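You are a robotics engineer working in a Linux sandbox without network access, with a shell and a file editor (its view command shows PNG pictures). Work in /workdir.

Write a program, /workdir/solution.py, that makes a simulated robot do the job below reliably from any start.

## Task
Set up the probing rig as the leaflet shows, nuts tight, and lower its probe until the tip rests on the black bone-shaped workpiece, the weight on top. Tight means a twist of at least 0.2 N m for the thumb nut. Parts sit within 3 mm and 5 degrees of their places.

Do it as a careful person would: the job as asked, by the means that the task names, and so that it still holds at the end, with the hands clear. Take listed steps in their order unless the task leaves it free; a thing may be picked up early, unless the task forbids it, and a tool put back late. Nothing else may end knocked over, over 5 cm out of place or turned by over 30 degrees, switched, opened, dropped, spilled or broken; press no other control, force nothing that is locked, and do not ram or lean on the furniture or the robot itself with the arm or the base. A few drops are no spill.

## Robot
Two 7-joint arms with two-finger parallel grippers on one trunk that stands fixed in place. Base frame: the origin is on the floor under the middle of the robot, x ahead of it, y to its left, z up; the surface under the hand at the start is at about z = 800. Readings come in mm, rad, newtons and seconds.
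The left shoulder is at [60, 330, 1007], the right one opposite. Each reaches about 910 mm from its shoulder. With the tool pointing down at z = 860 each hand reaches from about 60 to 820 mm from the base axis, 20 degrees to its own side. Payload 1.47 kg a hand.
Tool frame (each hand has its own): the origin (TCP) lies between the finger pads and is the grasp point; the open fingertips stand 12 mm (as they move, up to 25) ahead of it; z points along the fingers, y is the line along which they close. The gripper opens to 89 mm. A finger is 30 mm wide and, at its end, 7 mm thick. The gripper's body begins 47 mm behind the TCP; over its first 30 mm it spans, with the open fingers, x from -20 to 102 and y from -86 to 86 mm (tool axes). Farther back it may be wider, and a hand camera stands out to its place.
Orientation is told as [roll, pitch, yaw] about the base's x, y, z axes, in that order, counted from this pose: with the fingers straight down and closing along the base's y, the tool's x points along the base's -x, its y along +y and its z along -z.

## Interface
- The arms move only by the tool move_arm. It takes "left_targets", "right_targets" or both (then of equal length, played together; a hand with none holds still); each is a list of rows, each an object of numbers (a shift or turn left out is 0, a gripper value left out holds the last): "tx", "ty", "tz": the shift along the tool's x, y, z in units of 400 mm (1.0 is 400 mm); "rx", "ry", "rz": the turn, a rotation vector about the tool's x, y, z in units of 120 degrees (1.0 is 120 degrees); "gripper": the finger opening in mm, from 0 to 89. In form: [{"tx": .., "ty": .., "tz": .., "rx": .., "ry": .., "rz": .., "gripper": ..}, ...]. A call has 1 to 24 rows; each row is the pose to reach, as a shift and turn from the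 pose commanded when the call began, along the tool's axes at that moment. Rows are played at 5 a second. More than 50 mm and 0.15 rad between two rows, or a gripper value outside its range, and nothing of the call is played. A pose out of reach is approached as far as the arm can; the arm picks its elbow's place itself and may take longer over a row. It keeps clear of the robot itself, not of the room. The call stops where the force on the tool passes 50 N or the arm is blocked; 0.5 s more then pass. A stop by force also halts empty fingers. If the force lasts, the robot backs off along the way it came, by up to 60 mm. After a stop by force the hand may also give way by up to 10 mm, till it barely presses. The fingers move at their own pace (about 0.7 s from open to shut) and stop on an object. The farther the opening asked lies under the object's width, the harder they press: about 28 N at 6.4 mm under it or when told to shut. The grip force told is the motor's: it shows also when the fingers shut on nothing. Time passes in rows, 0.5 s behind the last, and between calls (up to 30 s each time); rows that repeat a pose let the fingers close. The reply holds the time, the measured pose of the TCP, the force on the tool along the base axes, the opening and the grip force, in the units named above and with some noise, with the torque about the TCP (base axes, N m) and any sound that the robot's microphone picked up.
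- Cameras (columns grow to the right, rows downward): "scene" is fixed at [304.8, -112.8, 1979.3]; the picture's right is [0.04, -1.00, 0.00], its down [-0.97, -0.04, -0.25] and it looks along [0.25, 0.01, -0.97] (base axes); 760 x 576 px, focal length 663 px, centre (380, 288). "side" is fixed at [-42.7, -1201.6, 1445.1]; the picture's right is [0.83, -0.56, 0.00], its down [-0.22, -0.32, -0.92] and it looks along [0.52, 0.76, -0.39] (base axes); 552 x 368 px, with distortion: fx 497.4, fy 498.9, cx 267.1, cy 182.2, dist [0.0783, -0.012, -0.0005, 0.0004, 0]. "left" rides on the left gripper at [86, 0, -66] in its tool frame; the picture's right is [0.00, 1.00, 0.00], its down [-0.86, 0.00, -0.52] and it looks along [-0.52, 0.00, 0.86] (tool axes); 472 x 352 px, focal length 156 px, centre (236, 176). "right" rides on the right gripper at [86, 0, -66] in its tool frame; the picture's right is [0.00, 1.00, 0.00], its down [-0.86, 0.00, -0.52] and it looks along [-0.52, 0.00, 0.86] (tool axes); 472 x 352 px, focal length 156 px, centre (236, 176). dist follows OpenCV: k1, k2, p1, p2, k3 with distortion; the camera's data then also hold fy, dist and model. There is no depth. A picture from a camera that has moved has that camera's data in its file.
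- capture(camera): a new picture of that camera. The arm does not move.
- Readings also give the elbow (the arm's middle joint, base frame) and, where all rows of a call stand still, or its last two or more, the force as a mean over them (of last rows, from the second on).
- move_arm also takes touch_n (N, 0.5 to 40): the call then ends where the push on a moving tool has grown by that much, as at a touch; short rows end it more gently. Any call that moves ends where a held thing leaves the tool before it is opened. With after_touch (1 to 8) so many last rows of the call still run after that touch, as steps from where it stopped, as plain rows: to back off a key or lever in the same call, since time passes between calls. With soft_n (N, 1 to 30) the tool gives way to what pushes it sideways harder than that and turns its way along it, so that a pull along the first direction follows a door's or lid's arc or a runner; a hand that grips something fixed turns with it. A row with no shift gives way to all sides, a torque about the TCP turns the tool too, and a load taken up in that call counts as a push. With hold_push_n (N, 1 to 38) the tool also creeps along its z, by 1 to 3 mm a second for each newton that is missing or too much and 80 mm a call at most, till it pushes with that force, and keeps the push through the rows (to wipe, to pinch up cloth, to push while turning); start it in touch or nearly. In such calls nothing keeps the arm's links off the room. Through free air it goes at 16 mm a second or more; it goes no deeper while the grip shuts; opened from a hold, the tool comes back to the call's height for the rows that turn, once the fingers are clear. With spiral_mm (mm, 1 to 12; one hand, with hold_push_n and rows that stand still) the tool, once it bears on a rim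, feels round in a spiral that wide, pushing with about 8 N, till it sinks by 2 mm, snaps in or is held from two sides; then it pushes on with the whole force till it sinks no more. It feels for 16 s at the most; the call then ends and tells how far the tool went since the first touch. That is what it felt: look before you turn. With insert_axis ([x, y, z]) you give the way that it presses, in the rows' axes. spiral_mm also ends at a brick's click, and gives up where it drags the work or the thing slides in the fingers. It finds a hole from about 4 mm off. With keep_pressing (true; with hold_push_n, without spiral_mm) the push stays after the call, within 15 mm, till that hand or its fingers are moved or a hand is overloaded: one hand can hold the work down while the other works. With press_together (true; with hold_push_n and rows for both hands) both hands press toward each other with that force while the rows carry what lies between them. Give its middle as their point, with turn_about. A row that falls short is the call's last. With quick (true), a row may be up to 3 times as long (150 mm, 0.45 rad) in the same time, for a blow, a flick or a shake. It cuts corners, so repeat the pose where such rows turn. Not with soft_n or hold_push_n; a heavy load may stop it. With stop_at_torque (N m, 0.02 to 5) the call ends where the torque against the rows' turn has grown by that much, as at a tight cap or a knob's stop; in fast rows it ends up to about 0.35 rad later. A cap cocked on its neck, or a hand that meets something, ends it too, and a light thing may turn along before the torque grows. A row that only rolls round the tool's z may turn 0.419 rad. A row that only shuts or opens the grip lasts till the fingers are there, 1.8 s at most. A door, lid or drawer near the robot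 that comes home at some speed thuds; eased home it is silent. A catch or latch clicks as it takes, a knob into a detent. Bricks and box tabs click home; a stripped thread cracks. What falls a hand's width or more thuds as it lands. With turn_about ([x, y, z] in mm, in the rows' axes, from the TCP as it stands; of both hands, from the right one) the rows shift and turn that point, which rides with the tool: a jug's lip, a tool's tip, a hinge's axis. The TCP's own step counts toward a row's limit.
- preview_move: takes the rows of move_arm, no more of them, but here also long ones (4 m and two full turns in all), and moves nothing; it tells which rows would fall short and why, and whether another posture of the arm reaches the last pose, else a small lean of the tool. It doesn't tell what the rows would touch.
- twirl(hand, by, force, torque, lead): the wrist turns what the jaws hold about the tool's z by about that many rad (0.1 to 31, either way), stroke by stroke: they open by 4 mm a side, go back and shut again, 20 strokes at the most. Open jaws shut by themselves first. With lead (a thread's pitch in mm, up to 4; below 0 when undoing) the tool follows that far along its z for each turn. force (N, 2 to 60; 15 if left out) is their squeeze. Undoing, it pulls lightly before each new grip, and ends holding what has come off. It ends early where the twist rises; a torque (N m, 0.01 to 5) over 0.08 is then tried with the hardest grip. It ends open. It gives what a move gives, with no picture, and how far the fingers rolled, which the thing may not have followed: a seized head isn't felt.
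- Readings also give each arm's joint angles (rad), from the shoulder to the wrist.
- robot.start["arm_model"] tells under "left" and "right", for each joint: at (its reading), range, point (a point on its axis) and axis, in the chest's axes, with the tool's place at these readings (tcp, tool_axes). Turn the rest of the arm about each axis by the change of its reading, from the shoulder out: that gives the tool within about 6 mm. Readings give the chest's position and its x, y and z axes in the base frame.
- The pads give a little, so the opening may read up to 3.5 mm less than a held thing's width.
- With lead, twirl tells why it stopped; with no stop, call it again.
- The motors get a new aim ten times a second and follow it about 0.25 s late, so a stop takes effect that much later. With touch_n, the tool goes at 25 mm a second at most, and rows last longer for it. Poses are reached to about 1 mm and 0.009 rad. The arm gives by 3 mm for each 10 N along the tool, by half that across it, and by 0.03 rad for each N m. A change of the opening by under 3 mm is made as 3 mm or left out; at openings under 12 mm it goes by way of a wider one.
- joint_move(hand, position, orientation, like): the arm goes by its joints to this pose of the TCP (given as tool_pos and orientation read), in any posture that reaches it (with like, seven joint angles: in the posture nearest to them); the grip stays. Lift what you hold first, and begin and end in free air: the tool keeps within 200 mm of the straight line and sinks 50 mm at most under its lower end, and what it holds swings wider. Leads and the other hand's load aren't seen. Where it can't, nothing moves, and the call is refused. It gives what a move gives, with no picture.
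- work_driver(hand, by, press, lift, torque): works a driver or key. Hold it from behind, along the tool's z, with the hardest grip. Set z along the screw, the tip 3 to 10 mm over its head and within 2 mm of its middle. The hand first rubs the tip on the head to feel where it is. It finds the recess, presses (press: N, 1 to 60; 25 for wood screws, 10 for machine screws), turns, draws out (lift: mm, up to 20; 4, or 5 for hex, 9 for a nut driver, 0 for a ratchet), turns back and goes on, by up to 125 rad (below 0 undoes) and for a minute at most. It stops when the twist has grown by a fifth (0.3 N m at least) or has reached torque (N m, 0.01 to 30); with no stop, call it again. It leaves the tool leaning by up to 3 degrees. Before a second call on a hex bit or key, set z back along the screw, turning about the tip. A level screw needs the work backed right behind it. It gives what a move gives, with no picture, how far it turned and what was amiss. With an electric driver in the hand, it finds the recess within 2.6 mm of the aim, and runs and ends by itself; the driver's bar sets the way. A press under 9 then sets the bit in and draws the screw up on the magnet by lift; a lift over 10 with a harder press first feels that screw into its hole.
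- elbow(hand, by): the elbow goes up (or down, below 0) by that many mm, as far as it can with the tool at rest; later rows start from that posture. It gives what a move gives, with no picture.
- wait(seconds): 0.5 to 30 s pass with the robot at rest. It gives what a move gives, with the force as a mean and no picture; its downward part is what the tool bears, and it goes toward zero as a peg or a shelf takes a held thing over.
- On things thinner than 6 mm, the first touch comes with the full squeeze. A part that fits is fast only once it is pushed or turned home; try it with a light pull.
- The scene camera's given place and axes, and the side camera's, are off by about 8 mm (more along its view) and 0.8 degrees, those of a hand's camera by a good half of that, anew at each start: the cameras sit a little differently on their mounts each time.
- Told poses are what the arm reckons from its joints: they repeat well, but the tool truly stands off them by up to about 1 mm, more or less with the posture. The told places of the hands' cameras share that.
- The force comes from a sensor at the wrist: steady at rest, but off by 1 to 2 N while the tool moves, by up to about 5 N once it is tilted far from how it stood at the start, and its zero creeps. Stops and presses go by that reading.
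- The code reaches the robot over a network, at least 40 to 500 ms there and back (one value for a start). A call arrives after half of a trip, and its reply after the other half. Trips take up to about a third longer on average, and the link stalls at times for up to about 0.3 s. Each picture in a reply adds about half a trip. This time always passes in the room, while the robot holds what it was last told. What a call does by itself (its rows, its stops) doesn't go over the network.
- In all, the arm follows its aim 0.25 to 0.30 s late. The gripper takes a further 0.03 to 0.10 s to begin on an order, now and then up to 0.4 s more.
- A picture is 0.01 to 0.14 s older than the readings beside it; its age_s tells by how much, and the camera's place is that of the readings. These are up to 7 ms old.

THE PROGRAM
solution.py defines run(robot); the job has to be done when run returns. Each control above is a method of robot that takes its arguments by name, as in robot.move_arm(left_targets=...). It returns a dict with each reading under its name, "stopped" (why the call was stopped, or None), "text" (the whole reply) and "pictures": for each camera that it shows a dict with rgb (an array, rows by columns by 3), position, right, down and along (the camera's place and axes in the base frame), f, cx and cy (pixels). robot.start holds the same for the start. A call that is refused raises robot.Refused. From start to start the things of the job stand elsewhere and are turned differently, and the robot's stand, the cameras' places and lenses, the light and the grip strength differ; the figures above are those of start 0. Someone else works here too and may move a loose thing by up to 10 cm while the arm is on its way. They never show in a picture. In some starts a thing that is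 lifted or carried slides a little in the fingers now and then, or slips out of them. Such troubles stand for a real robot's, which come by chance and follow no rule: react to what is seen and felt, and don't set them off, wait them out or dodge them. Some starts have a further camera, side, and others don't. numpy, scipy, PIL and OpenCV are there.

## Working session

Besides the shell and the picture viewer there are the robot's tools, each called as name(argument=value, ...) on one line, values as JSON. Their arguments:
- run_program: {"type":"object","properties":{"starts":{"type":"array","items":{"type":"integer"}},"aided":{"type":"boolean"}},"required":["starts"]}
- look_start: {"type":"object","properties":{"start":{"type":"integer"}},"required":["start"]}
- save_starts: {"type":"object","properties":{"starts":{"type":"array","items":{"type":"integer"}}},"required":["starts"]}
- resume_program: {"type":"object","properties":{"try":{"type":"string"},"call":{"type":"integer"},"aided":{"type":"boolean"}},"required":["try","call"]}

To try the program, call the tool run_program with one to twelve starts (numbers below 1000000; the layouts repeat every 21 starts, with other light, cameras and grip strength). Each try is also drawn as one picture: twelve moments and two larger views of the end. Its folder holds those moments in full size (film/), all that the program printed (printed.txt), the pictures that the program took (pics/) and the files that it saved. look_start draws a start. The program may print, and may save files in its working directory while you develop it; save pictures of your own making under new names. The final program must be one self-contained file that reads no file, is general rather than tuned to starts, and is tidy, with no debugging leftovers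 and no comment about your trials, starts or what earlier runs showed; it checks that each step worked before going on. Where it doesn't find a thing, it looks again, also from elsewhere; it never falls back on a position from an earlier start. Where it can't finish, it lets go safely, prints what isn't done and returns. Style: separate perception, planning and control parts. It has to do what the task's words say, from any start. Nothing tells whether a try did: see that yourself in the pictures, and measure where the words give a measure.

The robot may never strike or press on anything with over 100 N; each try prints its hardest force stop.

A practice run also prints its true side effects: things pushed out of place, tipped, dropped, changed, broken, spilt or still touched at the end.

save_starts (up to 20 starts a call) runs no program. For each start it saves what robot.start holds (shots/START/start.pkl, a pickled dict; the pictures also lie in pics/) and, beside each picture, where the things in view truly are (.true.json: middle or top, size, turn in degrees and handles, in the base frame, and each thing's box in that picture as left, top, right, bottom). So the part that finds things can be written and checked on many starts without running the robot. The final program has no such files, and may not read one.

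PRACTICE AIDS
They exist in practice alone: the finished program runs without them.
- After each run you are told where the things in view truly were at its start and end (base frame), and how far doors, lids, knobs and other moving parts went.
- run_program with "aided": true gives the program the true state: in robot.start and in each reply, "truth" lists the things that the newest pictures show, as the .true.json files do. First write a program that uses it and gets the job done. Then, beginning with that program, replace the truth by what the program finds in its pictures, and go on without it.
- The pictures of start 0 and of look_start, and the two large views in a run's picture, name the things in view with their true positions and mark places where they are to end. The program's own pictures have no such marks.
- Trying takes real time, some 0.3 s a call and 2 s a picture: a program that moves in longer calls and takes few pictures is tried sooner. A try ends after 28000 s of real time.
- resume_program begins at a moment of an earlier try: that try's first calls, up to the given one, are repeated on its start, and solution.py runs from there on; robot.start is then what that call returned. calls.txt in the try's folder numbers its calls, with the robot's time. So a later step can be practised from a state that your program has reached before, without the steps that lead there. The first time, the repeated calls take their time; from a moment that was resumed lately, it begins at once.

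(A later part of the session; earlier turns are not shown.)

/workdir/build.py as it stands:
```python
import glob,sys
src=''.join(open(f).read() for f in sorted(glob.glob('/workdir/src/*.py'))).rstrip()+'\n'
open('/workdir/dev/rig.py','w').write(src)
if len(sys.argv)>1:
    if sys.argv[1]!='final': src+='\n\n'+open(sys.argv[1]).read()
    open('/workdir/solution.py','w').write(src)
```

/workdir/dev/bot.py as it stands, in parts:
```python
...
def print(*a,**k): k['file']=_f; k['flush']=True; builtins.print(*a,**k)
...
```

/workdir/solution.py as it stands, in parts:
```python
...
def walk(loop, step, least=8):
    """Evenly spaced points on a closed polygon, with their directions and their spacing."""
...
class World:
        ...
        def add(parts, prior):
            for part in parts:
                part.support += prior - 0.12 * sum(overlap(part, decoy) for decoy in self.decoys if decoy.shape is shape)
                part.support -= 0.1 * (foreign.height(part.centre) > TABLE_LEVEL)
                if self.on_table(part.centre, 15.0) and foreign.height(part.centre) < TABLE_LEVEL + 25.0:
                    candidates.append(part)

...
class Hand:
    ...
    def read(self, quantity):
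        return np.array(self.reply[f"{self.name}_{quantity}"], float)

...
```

```bash
cd /workdir; python3 -c "import black" 2>&1|tail -1; python3 -c "import pyflakes" 2>&1|tail -1; python3 build.py final; python3 - <<'X'
import ast,re,collections
s=open('/workdir/solution.py').read(); t=ast.parse(s)
words=collections.Counter(re.findall(r'[A-Za-z_]\w*',s))
names=set()
for n in ast.walk(t):
    if isinstance(n,(ast.FunctionDef,ast.ClassDef)): names.add(n.name)
    if isinstance(n,ast.Name) and isinstance(n.ctx,ast.Store): names.add(n.id)
    if isinstance(n,ast.Attribute) and isinstance(n.ctx,ast.Store): names.add(n.attr)
    if isinstance(n,ast.arg): names.add(n.arg)
print([n for n in names if words[n]<2])
for f in ast.walk(t):
    if isinstance(f,ast.FunctionDef):
        st={n.id for n in ast.walk(f) if isinstance(n,ast.Name) and isinstance(n.ctx,ast.Store)}|{a.arg for a in f.args.args}
        ld={n.id for n in ast.walk(f) if isinstance(n,ast.Name) and isinstance(n.ctx,ast.Load)}
        u=st-ld-{'_','self'}
        if u: print(f.name,u)
X
awk 'length>120{print FILENAME":"FNR": "$0}' src/* | sed 's/src\///; s/_[a-z]*\.py//'
```

```text
ModuleNotFoundError: No module named 'black'
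ModuleNotFoundError: No module named 'pyflakes'
[]
b:60:         self.grips = [Grip((0.0, 0.0), 0.0, 2 * self.radius, widest[0][0], widest[-1][1], 1.75 if self.reversible else np.pi)]
b:209: PROBE = Turned("probe", [(10, 85, 5.0, METAL), (85, 101, 11.0, DARK), (101, 106.3, 21.0, METAL), (106.3, 124, 21.0, BLUE),
b:213:             [(-56, 0), (-40, 16), (-40, -16), (-22, 0), (-8, 0), (8, 0), (24, 0), (40, 11), (40, -11)], DARK, BONE_GRIPS)
b:284:                  + [prism(rectangle(x, x + 8, -590, -158), 0.0, min(300.0, (x - 142) * 1.9)) for x in range(150, 330, 8)])
b:309:     return both_sides([((-15, 15), (half, half + 7), (tip - 12, tip)), ((-15, 15), (half, half + 14), (tip - 50, tip - 12)),
b:370:         row, column = (np.clip((points[..., k] - self.CORNER[k]) / self.CELL + 0.5, 0, self.SHAPE[k] - 1).astype(np.int32)
c:84:         self.tones = np.stack([plain & (green > 0.14), plain & (green < 0.52), is_red, is_brass, is_blue]).reshape(5, -1)
c:107:         self.distances = [cv2.distanceTransform(np.uint8(~cue).reshape(crest.shape), cv2.DIST_L1, 3, dstType=cv2.CV_8U).ravel()
c:124:     return rays * view.focal + np.float32(view.centre), depths, normals, marks.lengths * stretch * view.focal / depths, marks
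c:303:     whiten = [np.linalg.cholesky(np.linalg.inv(np.linalg.inv(found.information) + arm_error)).T for _, found in sightings]
c:402:         return [np.eye(3)[None], lying] + [all_round(48, "y", [lean]) for lean in (1.35, 1.15, 0.95, 0.75, 0.55, 0.35, 1.8, 2.0)]
c:437:     rays = np.c_[(np.c_[columns, rows][order] - after.centre) / after.focal, np.ones(len(rows))] @ after.camera[:3, :3].T
c:488:         return Terrain(TABLE_LEVEL, [piece for part in parts for piece in part.pieces()] + self.clutter() + self.unexplored)
c:529:         """Prepares views for looking at one thing: the others hide what is behind them, and their edges do not count."""
c:545:         return [part for part in self.loose if not part.examined and (part.support < self.SURE or tilt(part.pose) > 0.05)]
c:600:         foreign = Terrain(TABLE_LEVEL, [piece for plate in self.plates()[:2] for piece in plate.pieces()] + self.clutter())
c:605:                 part.support += prior - 0.12 * sum(overlap(part, decoy) for decoy in self.decoys if decoy.shape is shape)
c:615:                 add(find_candidates(shape, views, ground, places, rotations, self.lacking(shape)), -0.015 * min(rank, 3) ** 1.5)
c:713:         spread = leeway(1.5, 1.0, 0.02) if step.sways else leeway(0.8, 1.0, 0.5 / step.shape.size, 0.25 / step.shape.size)
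c:731:         """Whether a step's part sits where it belongs in this pose, anywhere on its thread or at any lean in its guide."""
c:807:         moves = lattice(np.arange(-3.0, 3.1, 1.0), [0.0], np.arange(-3.0, 18.1, 0.75), [0.0], np.arange(-6, 7) * 0.04, [0.0])
d:6: CLEARANCES = ((3.0, 1.5, 1.2, 6.0, 4.0), (1.0, 3.0, 1.2, 9.0, 7.0), (0.4, 4.5, 1.2, 13.5, 11.0), (0.2, 6.0, 1.2, 19.5, 16.0),
d:17: # Small turns about the tool's x and y, with a price, by which the hand may stand askew where nothing better is in reach.
d:19: PICK_SKEWS = SQUARE + [(side * angle, 0.0, 0.7 + 8.0 * angle) for side in (-1, 1) for angle in (0.05, 0.1, 0.2, 0.4, 0.6)]
d:68:             change = pull + (effect @ np.linalg.solve(np.swapaxes(effect, 1, 2) @ effect + damping, wanted[..., None]))[..., 0]
d:152:         room = np.minimum(travel_room(terrain, tools, opening, load, margin), terrain.headroom(arm.forearm(path), margin))
d:161:         postures, costs = arm.solve(shifted(tool, height * UP + np.outer([0.0, 0.4, 0.8, 1.3], height * inward)), joints)
d:181:     free = np.flatnonzero((travel_room(terrain, tools, opening, load) > 15.0) & (apart(tools[:, :3, 3], arm.shoulder) > 185.0))
d:230:                     rows.append((tool, rim + 5.0 * inward, shape.height, 1.0 + along / 50 + (shape.breadth / 2 - across) / 6))
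d:249:                 if inset.sum() > (7.0 if abs(lean) > 1.9 else 11.0) and apply(inverse(tool), self.shape.skin)[:, 2].min() > -38.0:
d:294:         pinches = np.einsum("gij,gj->gi", inverse(grasps.tools)[:, :3], np.c_[grasps.pinches, np.ones(len(grasps.costs))])
d:296:         self.holds = np.float32(grasps.tools[:, None] @ pose(pinches[:, None] - np.einsum("sij,gj->gsi", spins, pinches), spins))
d:405:     costs = np.abs(reach - 420.0) / 100 + np.linalg.norm(points - near, axis=1) / 250 - np.minimum(rooms, size + 100.0) / 35
d:428:     return [Station(shape, frame, arms, terrain, 0.0, gap) for frame in resting_poses(shape, np.array(spots), rotations)]
d:466:     brink = ~world.on_table(centres, 50.0 + part.shape.size / 2) & world.on_table(part.centre, 50.0 + part.shape.size / 2)
d:476:         remaining = np.where(shut, remaining, np.minimum(remaining, cv2.erode(remaining, np.ones((3, 3))) + 0.012 * cell))
d:486:     """Tool poses at which the shut fingertips lie on top of a part, with a price for leaning and being off its middle."""
d:505:     A long part's foot is most likely off because it has swung between the pads, so the tool swings to make up for it."""
d:507:         return shifted(np.tile(tool, (17, 1, 1)), at_height(np.vstack([[0, 0], circle(1.3, count=6), circle(2.6, count=10)]), 0))
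d:508:     offsets = np.array([(4.0 * along + 2.0 * (across % 2), 3.3 * across) for along in range(-3, 4) for across in (0, -1, 1)])
d:510:     twists = np.outer(offsets[:, 1], np.r_[tool[:3, 1], 0, 0, 0]) + np.outer(offsets[:, 0], np.r_[0, 0, 0, tool[:3, 1]]) / PROBE.anchor[2]
d:529:         """The part to move next for a step, a move for it if it can be grasped, and whether that ends in the step's place."""
d:554:         shifts, shift_prices = ways_out(part, self.world, self.arms, [old.centre for old in self.snags if old.shape is part.shape])
d:568:                 costs = starts[left] + price + 0.5 * np.max([crowding(terrain, shifted(tools[left], way), 0.0) for way in path], 0)
d:591:         seat = Station(step.shape, self.world.goal(step), self.arms, self.world.terrain(step), 0.0, gap, skews, off_axis,
d:625:         tools = pose(foot + np.outer(heights, UP) + directions * (WIDE_OPEN / 2 - STUD.radius - slack)[:, None], rotations)
d:631:         for price, parts in ((0.5, [plate for plate in world.plates() if plate.shape is not BASE]), (0.15, world.loose)):
e:48:         """Makes a call, keeping track of the commanded pose and the load; tells why the call stopped early, if it did."""
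e:85:         return any(self.line(leg, step, touch_n=force) for leg in between(self.aim, target, np.arange(1, legs + 1) / legs))
e:96:         return self.play(shifted(self.aim @ pose(np.zeros(3), about("z", shares * angle)), np.outer(shares, shift)), **options)
e:283:         """Turns the nut between the open fingers down to its seat, stroke by stroke; `seat` is the tool's place there."""
f:12: TRAY_SIGHTS = [(-110, 190), (-10, 190), (85, 190), (85, 330), (-10, 330), (-110, 330), (-110, 470), (-10, 470), (85, 470)]
f:13: OUTER_SIGHTS = [(40, 560), (-130, 580), (-270, 500), (-270, 340), (-270, 180), (-270, 30), (-130, 30), (10, 30), (140, 60)]
f:56:             self.planner, self.base_home = Planner(self.world, [hand.arm for hand in self.hands]), self.world.base[:3, 3]
f:145:                  if world.on_table(spot, -10.0) and min(apart(spot, hand.arm.shoulder) for hand in self.hands) < FARTHEST_REACH]
f:231:         if short[2, 3] > 5.0 or not hand.take(Part(part.shape, shifted(move.hold, short[:3, 3] * [1.0, 0.0, 1.0])), move.width):
f:239:         """Brings the load over its target and checks how it sits in the fingers; gives the views taken on the way down."""
f:313:         """Has an open hand round a swaying part, giving the motion that would right it; then looks how the part leans."""
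```

```bash
cd /workdir; sed -n 132,428p src/d_planning.py
```

```text
    clear = np.arange(len(left))
    for price, finger_margin, finger_room, housing_margin, housing_room in CLEARANCES:
        clear = clear[terrain.headroom(fingers[clear], finger_margin) > finger_room]
        clear = clear[terrain.headroom(housing[clear], housing_margin) > housing_room]
        cost[left[clear]] = price
    return cost


def travel_room(terrain, tools, opening, load=(), margin=19.5):
    """How far the hand and its load stay above the things round them."""
    points = np.vstack([*(skin[::2] for skin in hand_skin(round(opening))), np.reshape(load, (-1, 3))])
    return terrain.headroom(apply(tools, points), margin)


def plan_route(arm, terrain, start, goal, opening, load=(), roundabout=False):
    """Postures to pass through, the last being the goal, so that straight moves of the joints stay clear, or None."""
    def clear(route, margin, wanted):
        path = np.vstack([np.linspace(a, b, int(np.abs(b - a).max() / 0.02) + 2)
                          for a, b in itertools.pairwise([start] + route)])
        tools = arm.forward(path)[0]
        room = np.minimum(travel_room(terrain, tools, opening, load, margin), terrain.headroom(arm.forearm(path), margin))
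        from_ends = np.minimum(*(np.linalg.norm(tools[:, :3, 3] - tools[k, :3, 3], axis=1) for k in (0, -1)))
        return np.all(room > np.minimum(min(room[0], room[-1], 12.0) - 4.0 + 0.2 * from_ends, wanted))

    @functools.cache
    def lifted(end, height):
        joints = (start, goal)[end]
        tool = arm.forward(joints[None])[0]
        inward = unit((arm.shoulder - tool[0, :3, 3]) * [1, 1, 0])
        postures, costs = arm.solve(shifted(tool, height * UP + np.outer([0.0, 0.4, 0.8, 1.3], height * inward)), joints)
        return [postures[np.argmax(costs < 3.0)]] if height and np.any(costs < 3.0) else []

    folded = [np.r_[joints[0], -0.4, 0.0, 1.75, joints[4:]] for joints in (start, goal)]
    heights = sorted(itertools.product((0.0, 50.0, 100.0, 170.0, 250.0), repeat=2), key=sum)
    rooms = (19.5, 35.0), (19.5, 15.0), (12.0, 15.0), (7.5, 10.0)
    for room, middle, (leave, arrive) in itertools.product(rooms, ([], folded)[roundabout:], heights):
        route = lifted(0, leave) + middle + lifted(1, arrive) + [goal]
        if clear(route, *room):
            return route
    return None


def plan_view(arm, terrain, target, facing, distance, lean, opening, load=()):
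    """A tool pose and posture from which the hand's camera sees the target well, or None."""
    options = lattice(np.radians([0, -20, 20, -45, 45, -75, 75, -110, 110]), np.radians([0, 12, 24, 36, -10]),
                      [0.0, 30.0, 60.0, 100.0, 150.0])
    rotations = tool_rotation(facing + options[:, 0], lean + options[:, 1])
    offsets = CAMERA_PLACE + np.outer(distance + options[:, 2], [-0.34, 0.0, 0.94])
    tools = pose(target - np.einsum("nij,nj->ni", rotations, offsets), rotations)
    free = np.flatnonzero((travel_room(terrain, tools, opening, load) > 15.0) & (apart(tools[:, :3, 3], arm.shoulder) > 185.0))
    if not len(free):
        return None
    joints, costs = arm.solve(tools[free])
    costs = 0.5 * costs + np.abs(options[free]) @ [1.0, 1.5, 0.015]
    costs[terrain.headroom(arm.forearm(joints), 19.5) < 20.0] = np.inf
    best = np.argmin(costs)
    return (tools[free[best]], joints[best]) if np.isfinite(costs[best]) else None


def plan_perch(arm, terrain, tool, joints, least, opening, load=()):
    """The lowest pose and posture, at least so far over a tool pose, that the arm can travel to and from, or None."""
    options = lattice(least + np.arange(0.0, 160.0, 12.0), [0.0, 6.0, 14.0, 28.0, 50.0, -20.0, -60.0])
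    inward = unit((arm.shoulder - tool[:3, 3]) * [1, 1, 0])
    tools = shifted(tool, np.outer(options[:, 0], UP) + np.outer(options[:, 1], inward))
    postures, costs = arm.solve(tools, joints)
    costs = 0.3 * costs + np.abs(options) @ [0.02, 0.1] + 5.0 * (options[:, 1] < 0.0)
    costs[travel_room(terrain, tools, opening, load) < 12.0] = np.inf
    return (tools[costs.argmin()], postures[costs.argmin()]) if np.isfinite(costs.min()) else None


class Grasps:
    """The ways to hold a shape: tool poses in its frame, with pinch points, widths and costs."""

    def __init__(self, shape):
        self.shape = shape
        rows = []
        for grip in shape.grips:
            facings = [grip.angle] if shape.round else [grip.angle, grip.angle + np.pi]
            leans = np.radians(np.arange(-175.0, 181.0, 5.0))
            for lean in leans[np.abs(leans) <= grip.most_lean]:
                for tool, height, cost in self._pad_places(grip, lean):
                    rows += [(pose([*grip.place, 0.0], about("z", facing)) @ tool, [*grip.place, height], grip.width,
                              grip.price + cost) for facing in facings]
        rows += [] if shape.round else self._by_the_faces()
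        self.tools, self.pinches, self.widths, self.costs = (np.array(column) for column in zip(*rows))
        self.axial = (self.tools[:, 2, 2] < -0.999) & (apart(self.tools[:, :3, 3], np.zeros(3)) < 0.5)

    def _by_the_faces(self):
        """Grasps on a flat part's rim with the pads on its two faces, for when it stands on its edge."""
        shape, rows = self.shape, []
        for point, tangent in zip(*walk(shape.outlines[0], 10.0)[:2]):
            rim, inward = np.r_[point, shape.height / 2], np.array([-tangent[1], tangent[0], 0.0])
            along, across, _ = np.abs(rim - shape.anchor)
            if along < 50.0 and abs(inward[1]) > 0.9:
                for angle, side in itertools.product((-0.5, 0.0, 0.5), (-1.0, 1.0)):
                    axis = about("z", angle) @ [0.0, np.sign(inward[1]), 0.0]
                    tool = pose(rim + 11.0 * inward - finger_reach(shape.height) * axis,
                                np.stack([np.cross(side * UP, axis), side * UP, axis], 1))
                    rows.append((tool, rim + 5.0 * inward, shape.height, 1.0 + along / 50 + (shape.breadth / 2 - across) / 6))
        return rows

    def _pad_places(self, grip, lean):
        """Places of the pads on the grip's line, each with the height of the contact and a cost for a weak hold."""
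        tip, rotation = finger_reach(grip.width), tool_rotation(0.0, lean)
        side = 1.0 if lean >= 0.0 else -1.0
        corners = np.array([[-15.0, 0.0, tip], [15.0, 0.0, tip]]) @ rotation.T
        line = at_height(np.zeros((1, 2)), 0.0) + np.outer(np.arange(grip.low + 0.5, grip.high), UP)
        centred = np.max(side * (corners[:, 0] - (tip - 9.0) * rotation[0, 2]))
        reaches = [centred] + [reach for reach in {4.4, min(9.0, grip.width / 2 - 1.6), grip.width / 2 - 1.6}
                               if self.shape.round and reach < centred - 1.0]
        step = 2.0 if grip.high - grip.low < 30.0 else 3.0
        lowest = 1.7 if abs(lean) < np.pi / 2 else self.shape.height - 1.7 - np.ptp(corners[:, 2])
        for reach in reaches:
            for level in np.arange(grip.low - 30.0 + (lowest - grip.low) % step, grip.high, step):
                tool = pose([side * (reach - np.max(side * corners[:, 0])), 0.0, level - corners[:, 2].min()], rotation)
                x, _, z = apply(inverse(tool), line).T
                inset = np.clip(np.minimum(15.0 - np.abs(x), np.minimum(tip - z, z - tip + 26.0)), 0.0, 5.0)
                if inset.sum() > (7.0 if abs(lean) > 1.9 else 11.0) and apply(inverse(tool), self.shape.skin)[:, 2].min() > -38.0:
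                    height = inset @ line[:, 2] / inset.sum()
                    lever = np.linalg.norm(np.r_[grip.place, height] - self.shape.anchor)
                    yield tool, height, (20.0 + 0.4 * lever) / inset.sum() + 0.03 * abs(reach - centred)


grasps_of = functools.cache(Grasps)


def same_poses(shape, frame):
    """The poses in which a shape takes up the same room."""
    if not shape.round:
        return frame @ pose(np.zeros(3), about("z", [0.0, np.pi][:1 + shape.reversible]))
    across = unit(np.cross(UP, frame[:3, 2]) + [0.0, 1e-4, 0.0])
    across = unit(across - (across @ frame[:3, 2]) * frame[:3, 2])
    frame = pose(frame[:3, 3], np.stack([np.cross(across, frame[:3, 2]), across, frame[:3, 2]], 1))
    if abs(frame[2, 2]) > 0.9:
        rolls = np.arange(0.0, 360.0, 15.0)
    else:
        rolls = np.add.outer([0.0, 180.0], [0.0, -5.0, 5.0, -15.0, 15.0, -30.0, 30.0]).ravel()
    poses = frame @ pose(np.zeros(3), about("z", np.radians(rolls)))
    if shape.reversible and frame[2, 2] < 0.9:
        poses = np.vstack([poses, poses @ pose(shape.height * UP, about("x", np.pi))])
    return poses


@dataclass
class Stance:
    """How the hand stands at a part: the part's pose, the tool's pose and the arm's posture."""

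    part: np.ndarray
    tool: np.ndarray
    joints: np.ndarray


class Station:
    """A place where a part rests or is to go, with the cost of each grasp there for each arm.

    `depth` is how far the part has to go straight up to be free, and `gap` how much wider than the part the fingers
    open. Grasps that are not along the part's axis cost `off_axis` more, and so do tool poses near `shunned` ones."""

    def __init__(self, shape, frame, arms, terrain, depth, gap, skews=SQUARE, off_axis=0.0, shunned=()):
        self.frame, self.arms, self.terrain, self.depth, self.gap = frame, arms, terrain, depth, gap
        self.grasps = grasps = grasps_of(shape)
        skews, self.parts = np.array(skews), same_poses(shape, frame)
        pinches = np.einsum("gij,gj->gi", inverse(grasps.tools)[:, :3], np.c_[grasps.pinches, np.ones(len(grasps.costs))])
        spins = turn(np.c_[skews[:, :2], np.zeros(len(skews))])
        self.holds = np.float32(grasps.tools[:, None] @ pose(pinches[:, None] - np.einsum("sij,gj->gsi", spins, pinches), spins))
        self.prices = np.float32(np.stack([self._first_sift(np.float32(part) @ self.holds, shunned) + skews[:, 2]
                                           for part in self.parts], 1))
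        self.prices[~grasps.axial] += off_axis
        self.floor = self.prices.min((1, 2))
        self.costs = np.full((len(arms), len(grasps.costs)), np.nan)
        self.stances = {}

    def _first_sift(self, tools, shunned):
        """A price for the hand's lean, or infinity where one of its outermost corners would plainly hit something."""
        leans = np.arccos(np.clip(-tools[..., 2, 2], -1.0, 1.0))
        camera_low = np.maximum(-tools[..., 2, 0], 0.0)
        prices = 0.8 * leans + 1.5 * camera_low ** 2 + 2.5 * np.maximum(leans - 0.9, 0.0) * (self.grasps.shape is PROBE)
        prices[(leans > 1.7) | (camera_low > 0.8)] = np.inf
        for width in np.unique(self.grasps.widths):
            chosen = np.isfinite(prices) & (self.grasps.widths == width)[:, None]
            corners = apply(tools[chosen], hand_corners(width, self.gap))
            prices[chosen] += np.where(self.terrain.headroom(corners, 1.5) > 1.2, 0.0, np.inf)
        for tool in shunned:
            prices += 1.5 * ((np.linalg.norm(tools[..., :3, 3] - tool[:3, 3], axis=-1) < 15.0)
                             & (np.sum(tools[..., :3, :3] * tool[:3, :3], (-1, -2)) > 2.8))
        return prices

    def rate(self, grasps):
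        """The costs of these grasps here, for each arm."""
        fresh = grasps[np.isnan(self.costs[0, grasps])]
        self.costs[:, fresh] = np.inf
        rows, parts, skews = np.nonzero(np.isfinite(self.prices[fresh]))
        rows = fresh[rows]
        tools, prices = self.parts[parts] @ self.holds[rows, skews], self.prices[rows, parts, skews]
        for width in np.unique(self.grasps.widths[rows]):
            same = self.grasps.widths[rows] == width
            prices[same] += np.maximum(*(crowding(self.terrain, tools[same], width + gap) for gap in (0.0, self.gap)))
        for number, arm in enumerate(self.arms):
            wrists = tools[:, :3, 3] - 247.0 * tools[:, :3, 2]
            near = np.flatnonzero(np.isfinite(prices) & (np.linalg.norm(wrists - arm.shoulder, axis=1) < 730.0))
            if not len(near):
                continue
            joints, awkward = arm.solve(tools[near])
            awkward = np.maximum(awkward, arm.solve(raised(tools[near], max(self.depth + 8.0, 30.0)), joints)[1])
            awkward[self.terrain.headroom(arm.forearm(joints), 19.5) < 10.0] = np.inf
            for k, posture, cost in zip(near, joints, prices[near] + 0.5 * awkward):
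                if cost < self.costs[number, rows[k]]:
                    self.costs[number, rows[k]] = cost
                    self.stances[number, rows[k]] = Stance(self.parts[parts[k]], tools[k].copy(), posture.copy())
        return self.costs[:, grasps]


@dataclass
class Move:
    """One arm takes a part from one station to another in one grasp."""

    cost: float
    arm: int
    grasp: int
    source: Station
    target: Station

    @property
    def pick(self):
        return self.source.stances[self.arm, self.grasp]

    @property
    def place(self):
        return self.target.stances[self.arm, self.grasp]

    @property
    def width(self):
        return self.source.grasps.widths[self.grasp]

    @property
    def hold(self):
        """The part's pose in the tool's frame."""
        return inverse(self.source.grasps.tools[self.grasp])

    def placing(self, frame, hold):
        """The tool's pose that sets the part, held as it now is, in a new frame of the target."""
        askew = self.hold @ inverse(self.place.part) @ self.place.tool
        return frame @ inverse(self.target.frame) @ self.place.part @ inverse(hold) @ askew


def plan_move(source, target, limit=np.inf):
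    """The cheapest move between two stations that costs less than `limit`, or None."""
    grasps = source.grasps
    floor = grasps.costs + source.floor + target.floor
    order = np.argsort(floor)
    best = None
    for batch in np.array_split(order, len(order) // 24 + 1):
        batch = batch[floor[batch] + 0.3 < limit]
        if not len(batch):
            break
        batch = batch[np.isfinite(source.rate(batch).min(0))]
        costs = grasps.costs[batch] + source.rate(batch) + target.rate(batch)
        if len(batch) and costs.min() < limit:
            arm, k = np.unravel_index(costs.argmin(), costs.shape)
            limit = costs.min()
            best = Move(limit, int(arm), int(batch[k]), source, target)
    return best


def free_spots(bench, terrain, arms, near, size, count=3):
    """Roomy spots on the table, within easy reach and not far from a point."""
    points = apply(bench, lattice(np.arange(-290.0, 100.0, 15.0), np.arange(-510.0, 560.0, 15.0), [0.0]))
    rooms = np.zeros(len(points))
    for radius in np.arange(12.0, 200.0, 12.0):
        rings = points[:, None] + at_height(circle(radius, count=int(radius / 2) + 6), 0.0)
        rooms[(rooms == radius - 12.0) & (terrain.height(rings, 7.5).max(1) <= TABLE_LEVEL + 0.5)] = radius
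    arm = min(arms, key=lambda one: np.linalg.norm(one.shoulder - near))
    reach = np.linalg.norm((points - arm.shoulder)[:, :2], axis=1)
    costs = np.abs(reach - 420.0) / 100 + np.linalg.norm(points - near, axis=1) / 250 - np.minimum(rooms, size + 100.0) / 35
    costs[(rooms < size + 15.0) | (reach < 230.0)] = np.inf
    spots = []
    while len(spots) < count and np.isfinite(costs.min()):
        spots.append(points[costs.argmin()])
        costs[np.linalg.norm(points - spots[-1], axis=1) < 110.0] = np.inf
    return spots


def rest_stations(shape, spots, arms, terrain, lying):
    """Stations where a part can be stood or laid on the table.

    A flat part is laid down by leaning it past its balance, so that it falls on its face as the fingers open wide."""
    gap, rotations = RELEASE_GAP, np.eye(3)[None]
    if not shape.round:
        rotations = about("z", np.arange(4 if shape.reversible else 8) * np.pi / 4)
        if lying:
            slope = np.arctan2(shape.breadth, shape.height) - 0.25
            gap, rotations = TIPPING_GAP, np.vstack([rotations @ about("x", side * slope) for side in (-1.0, 1.0)])
    elif lying:
        rotations = about("z", np.arange(6 if shape.reversible else 12) * np.pi / 6) @ about("y", np.pi / 2)
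    if not spots or shape in ((ROUND, WEIGHT) if lying else (PROBE,)):
        return []
    return [Station(shape, frame, arms, terrain, 0.0, gap) for frame in resting_poses(shape, np.array(spots), rotations)]
```

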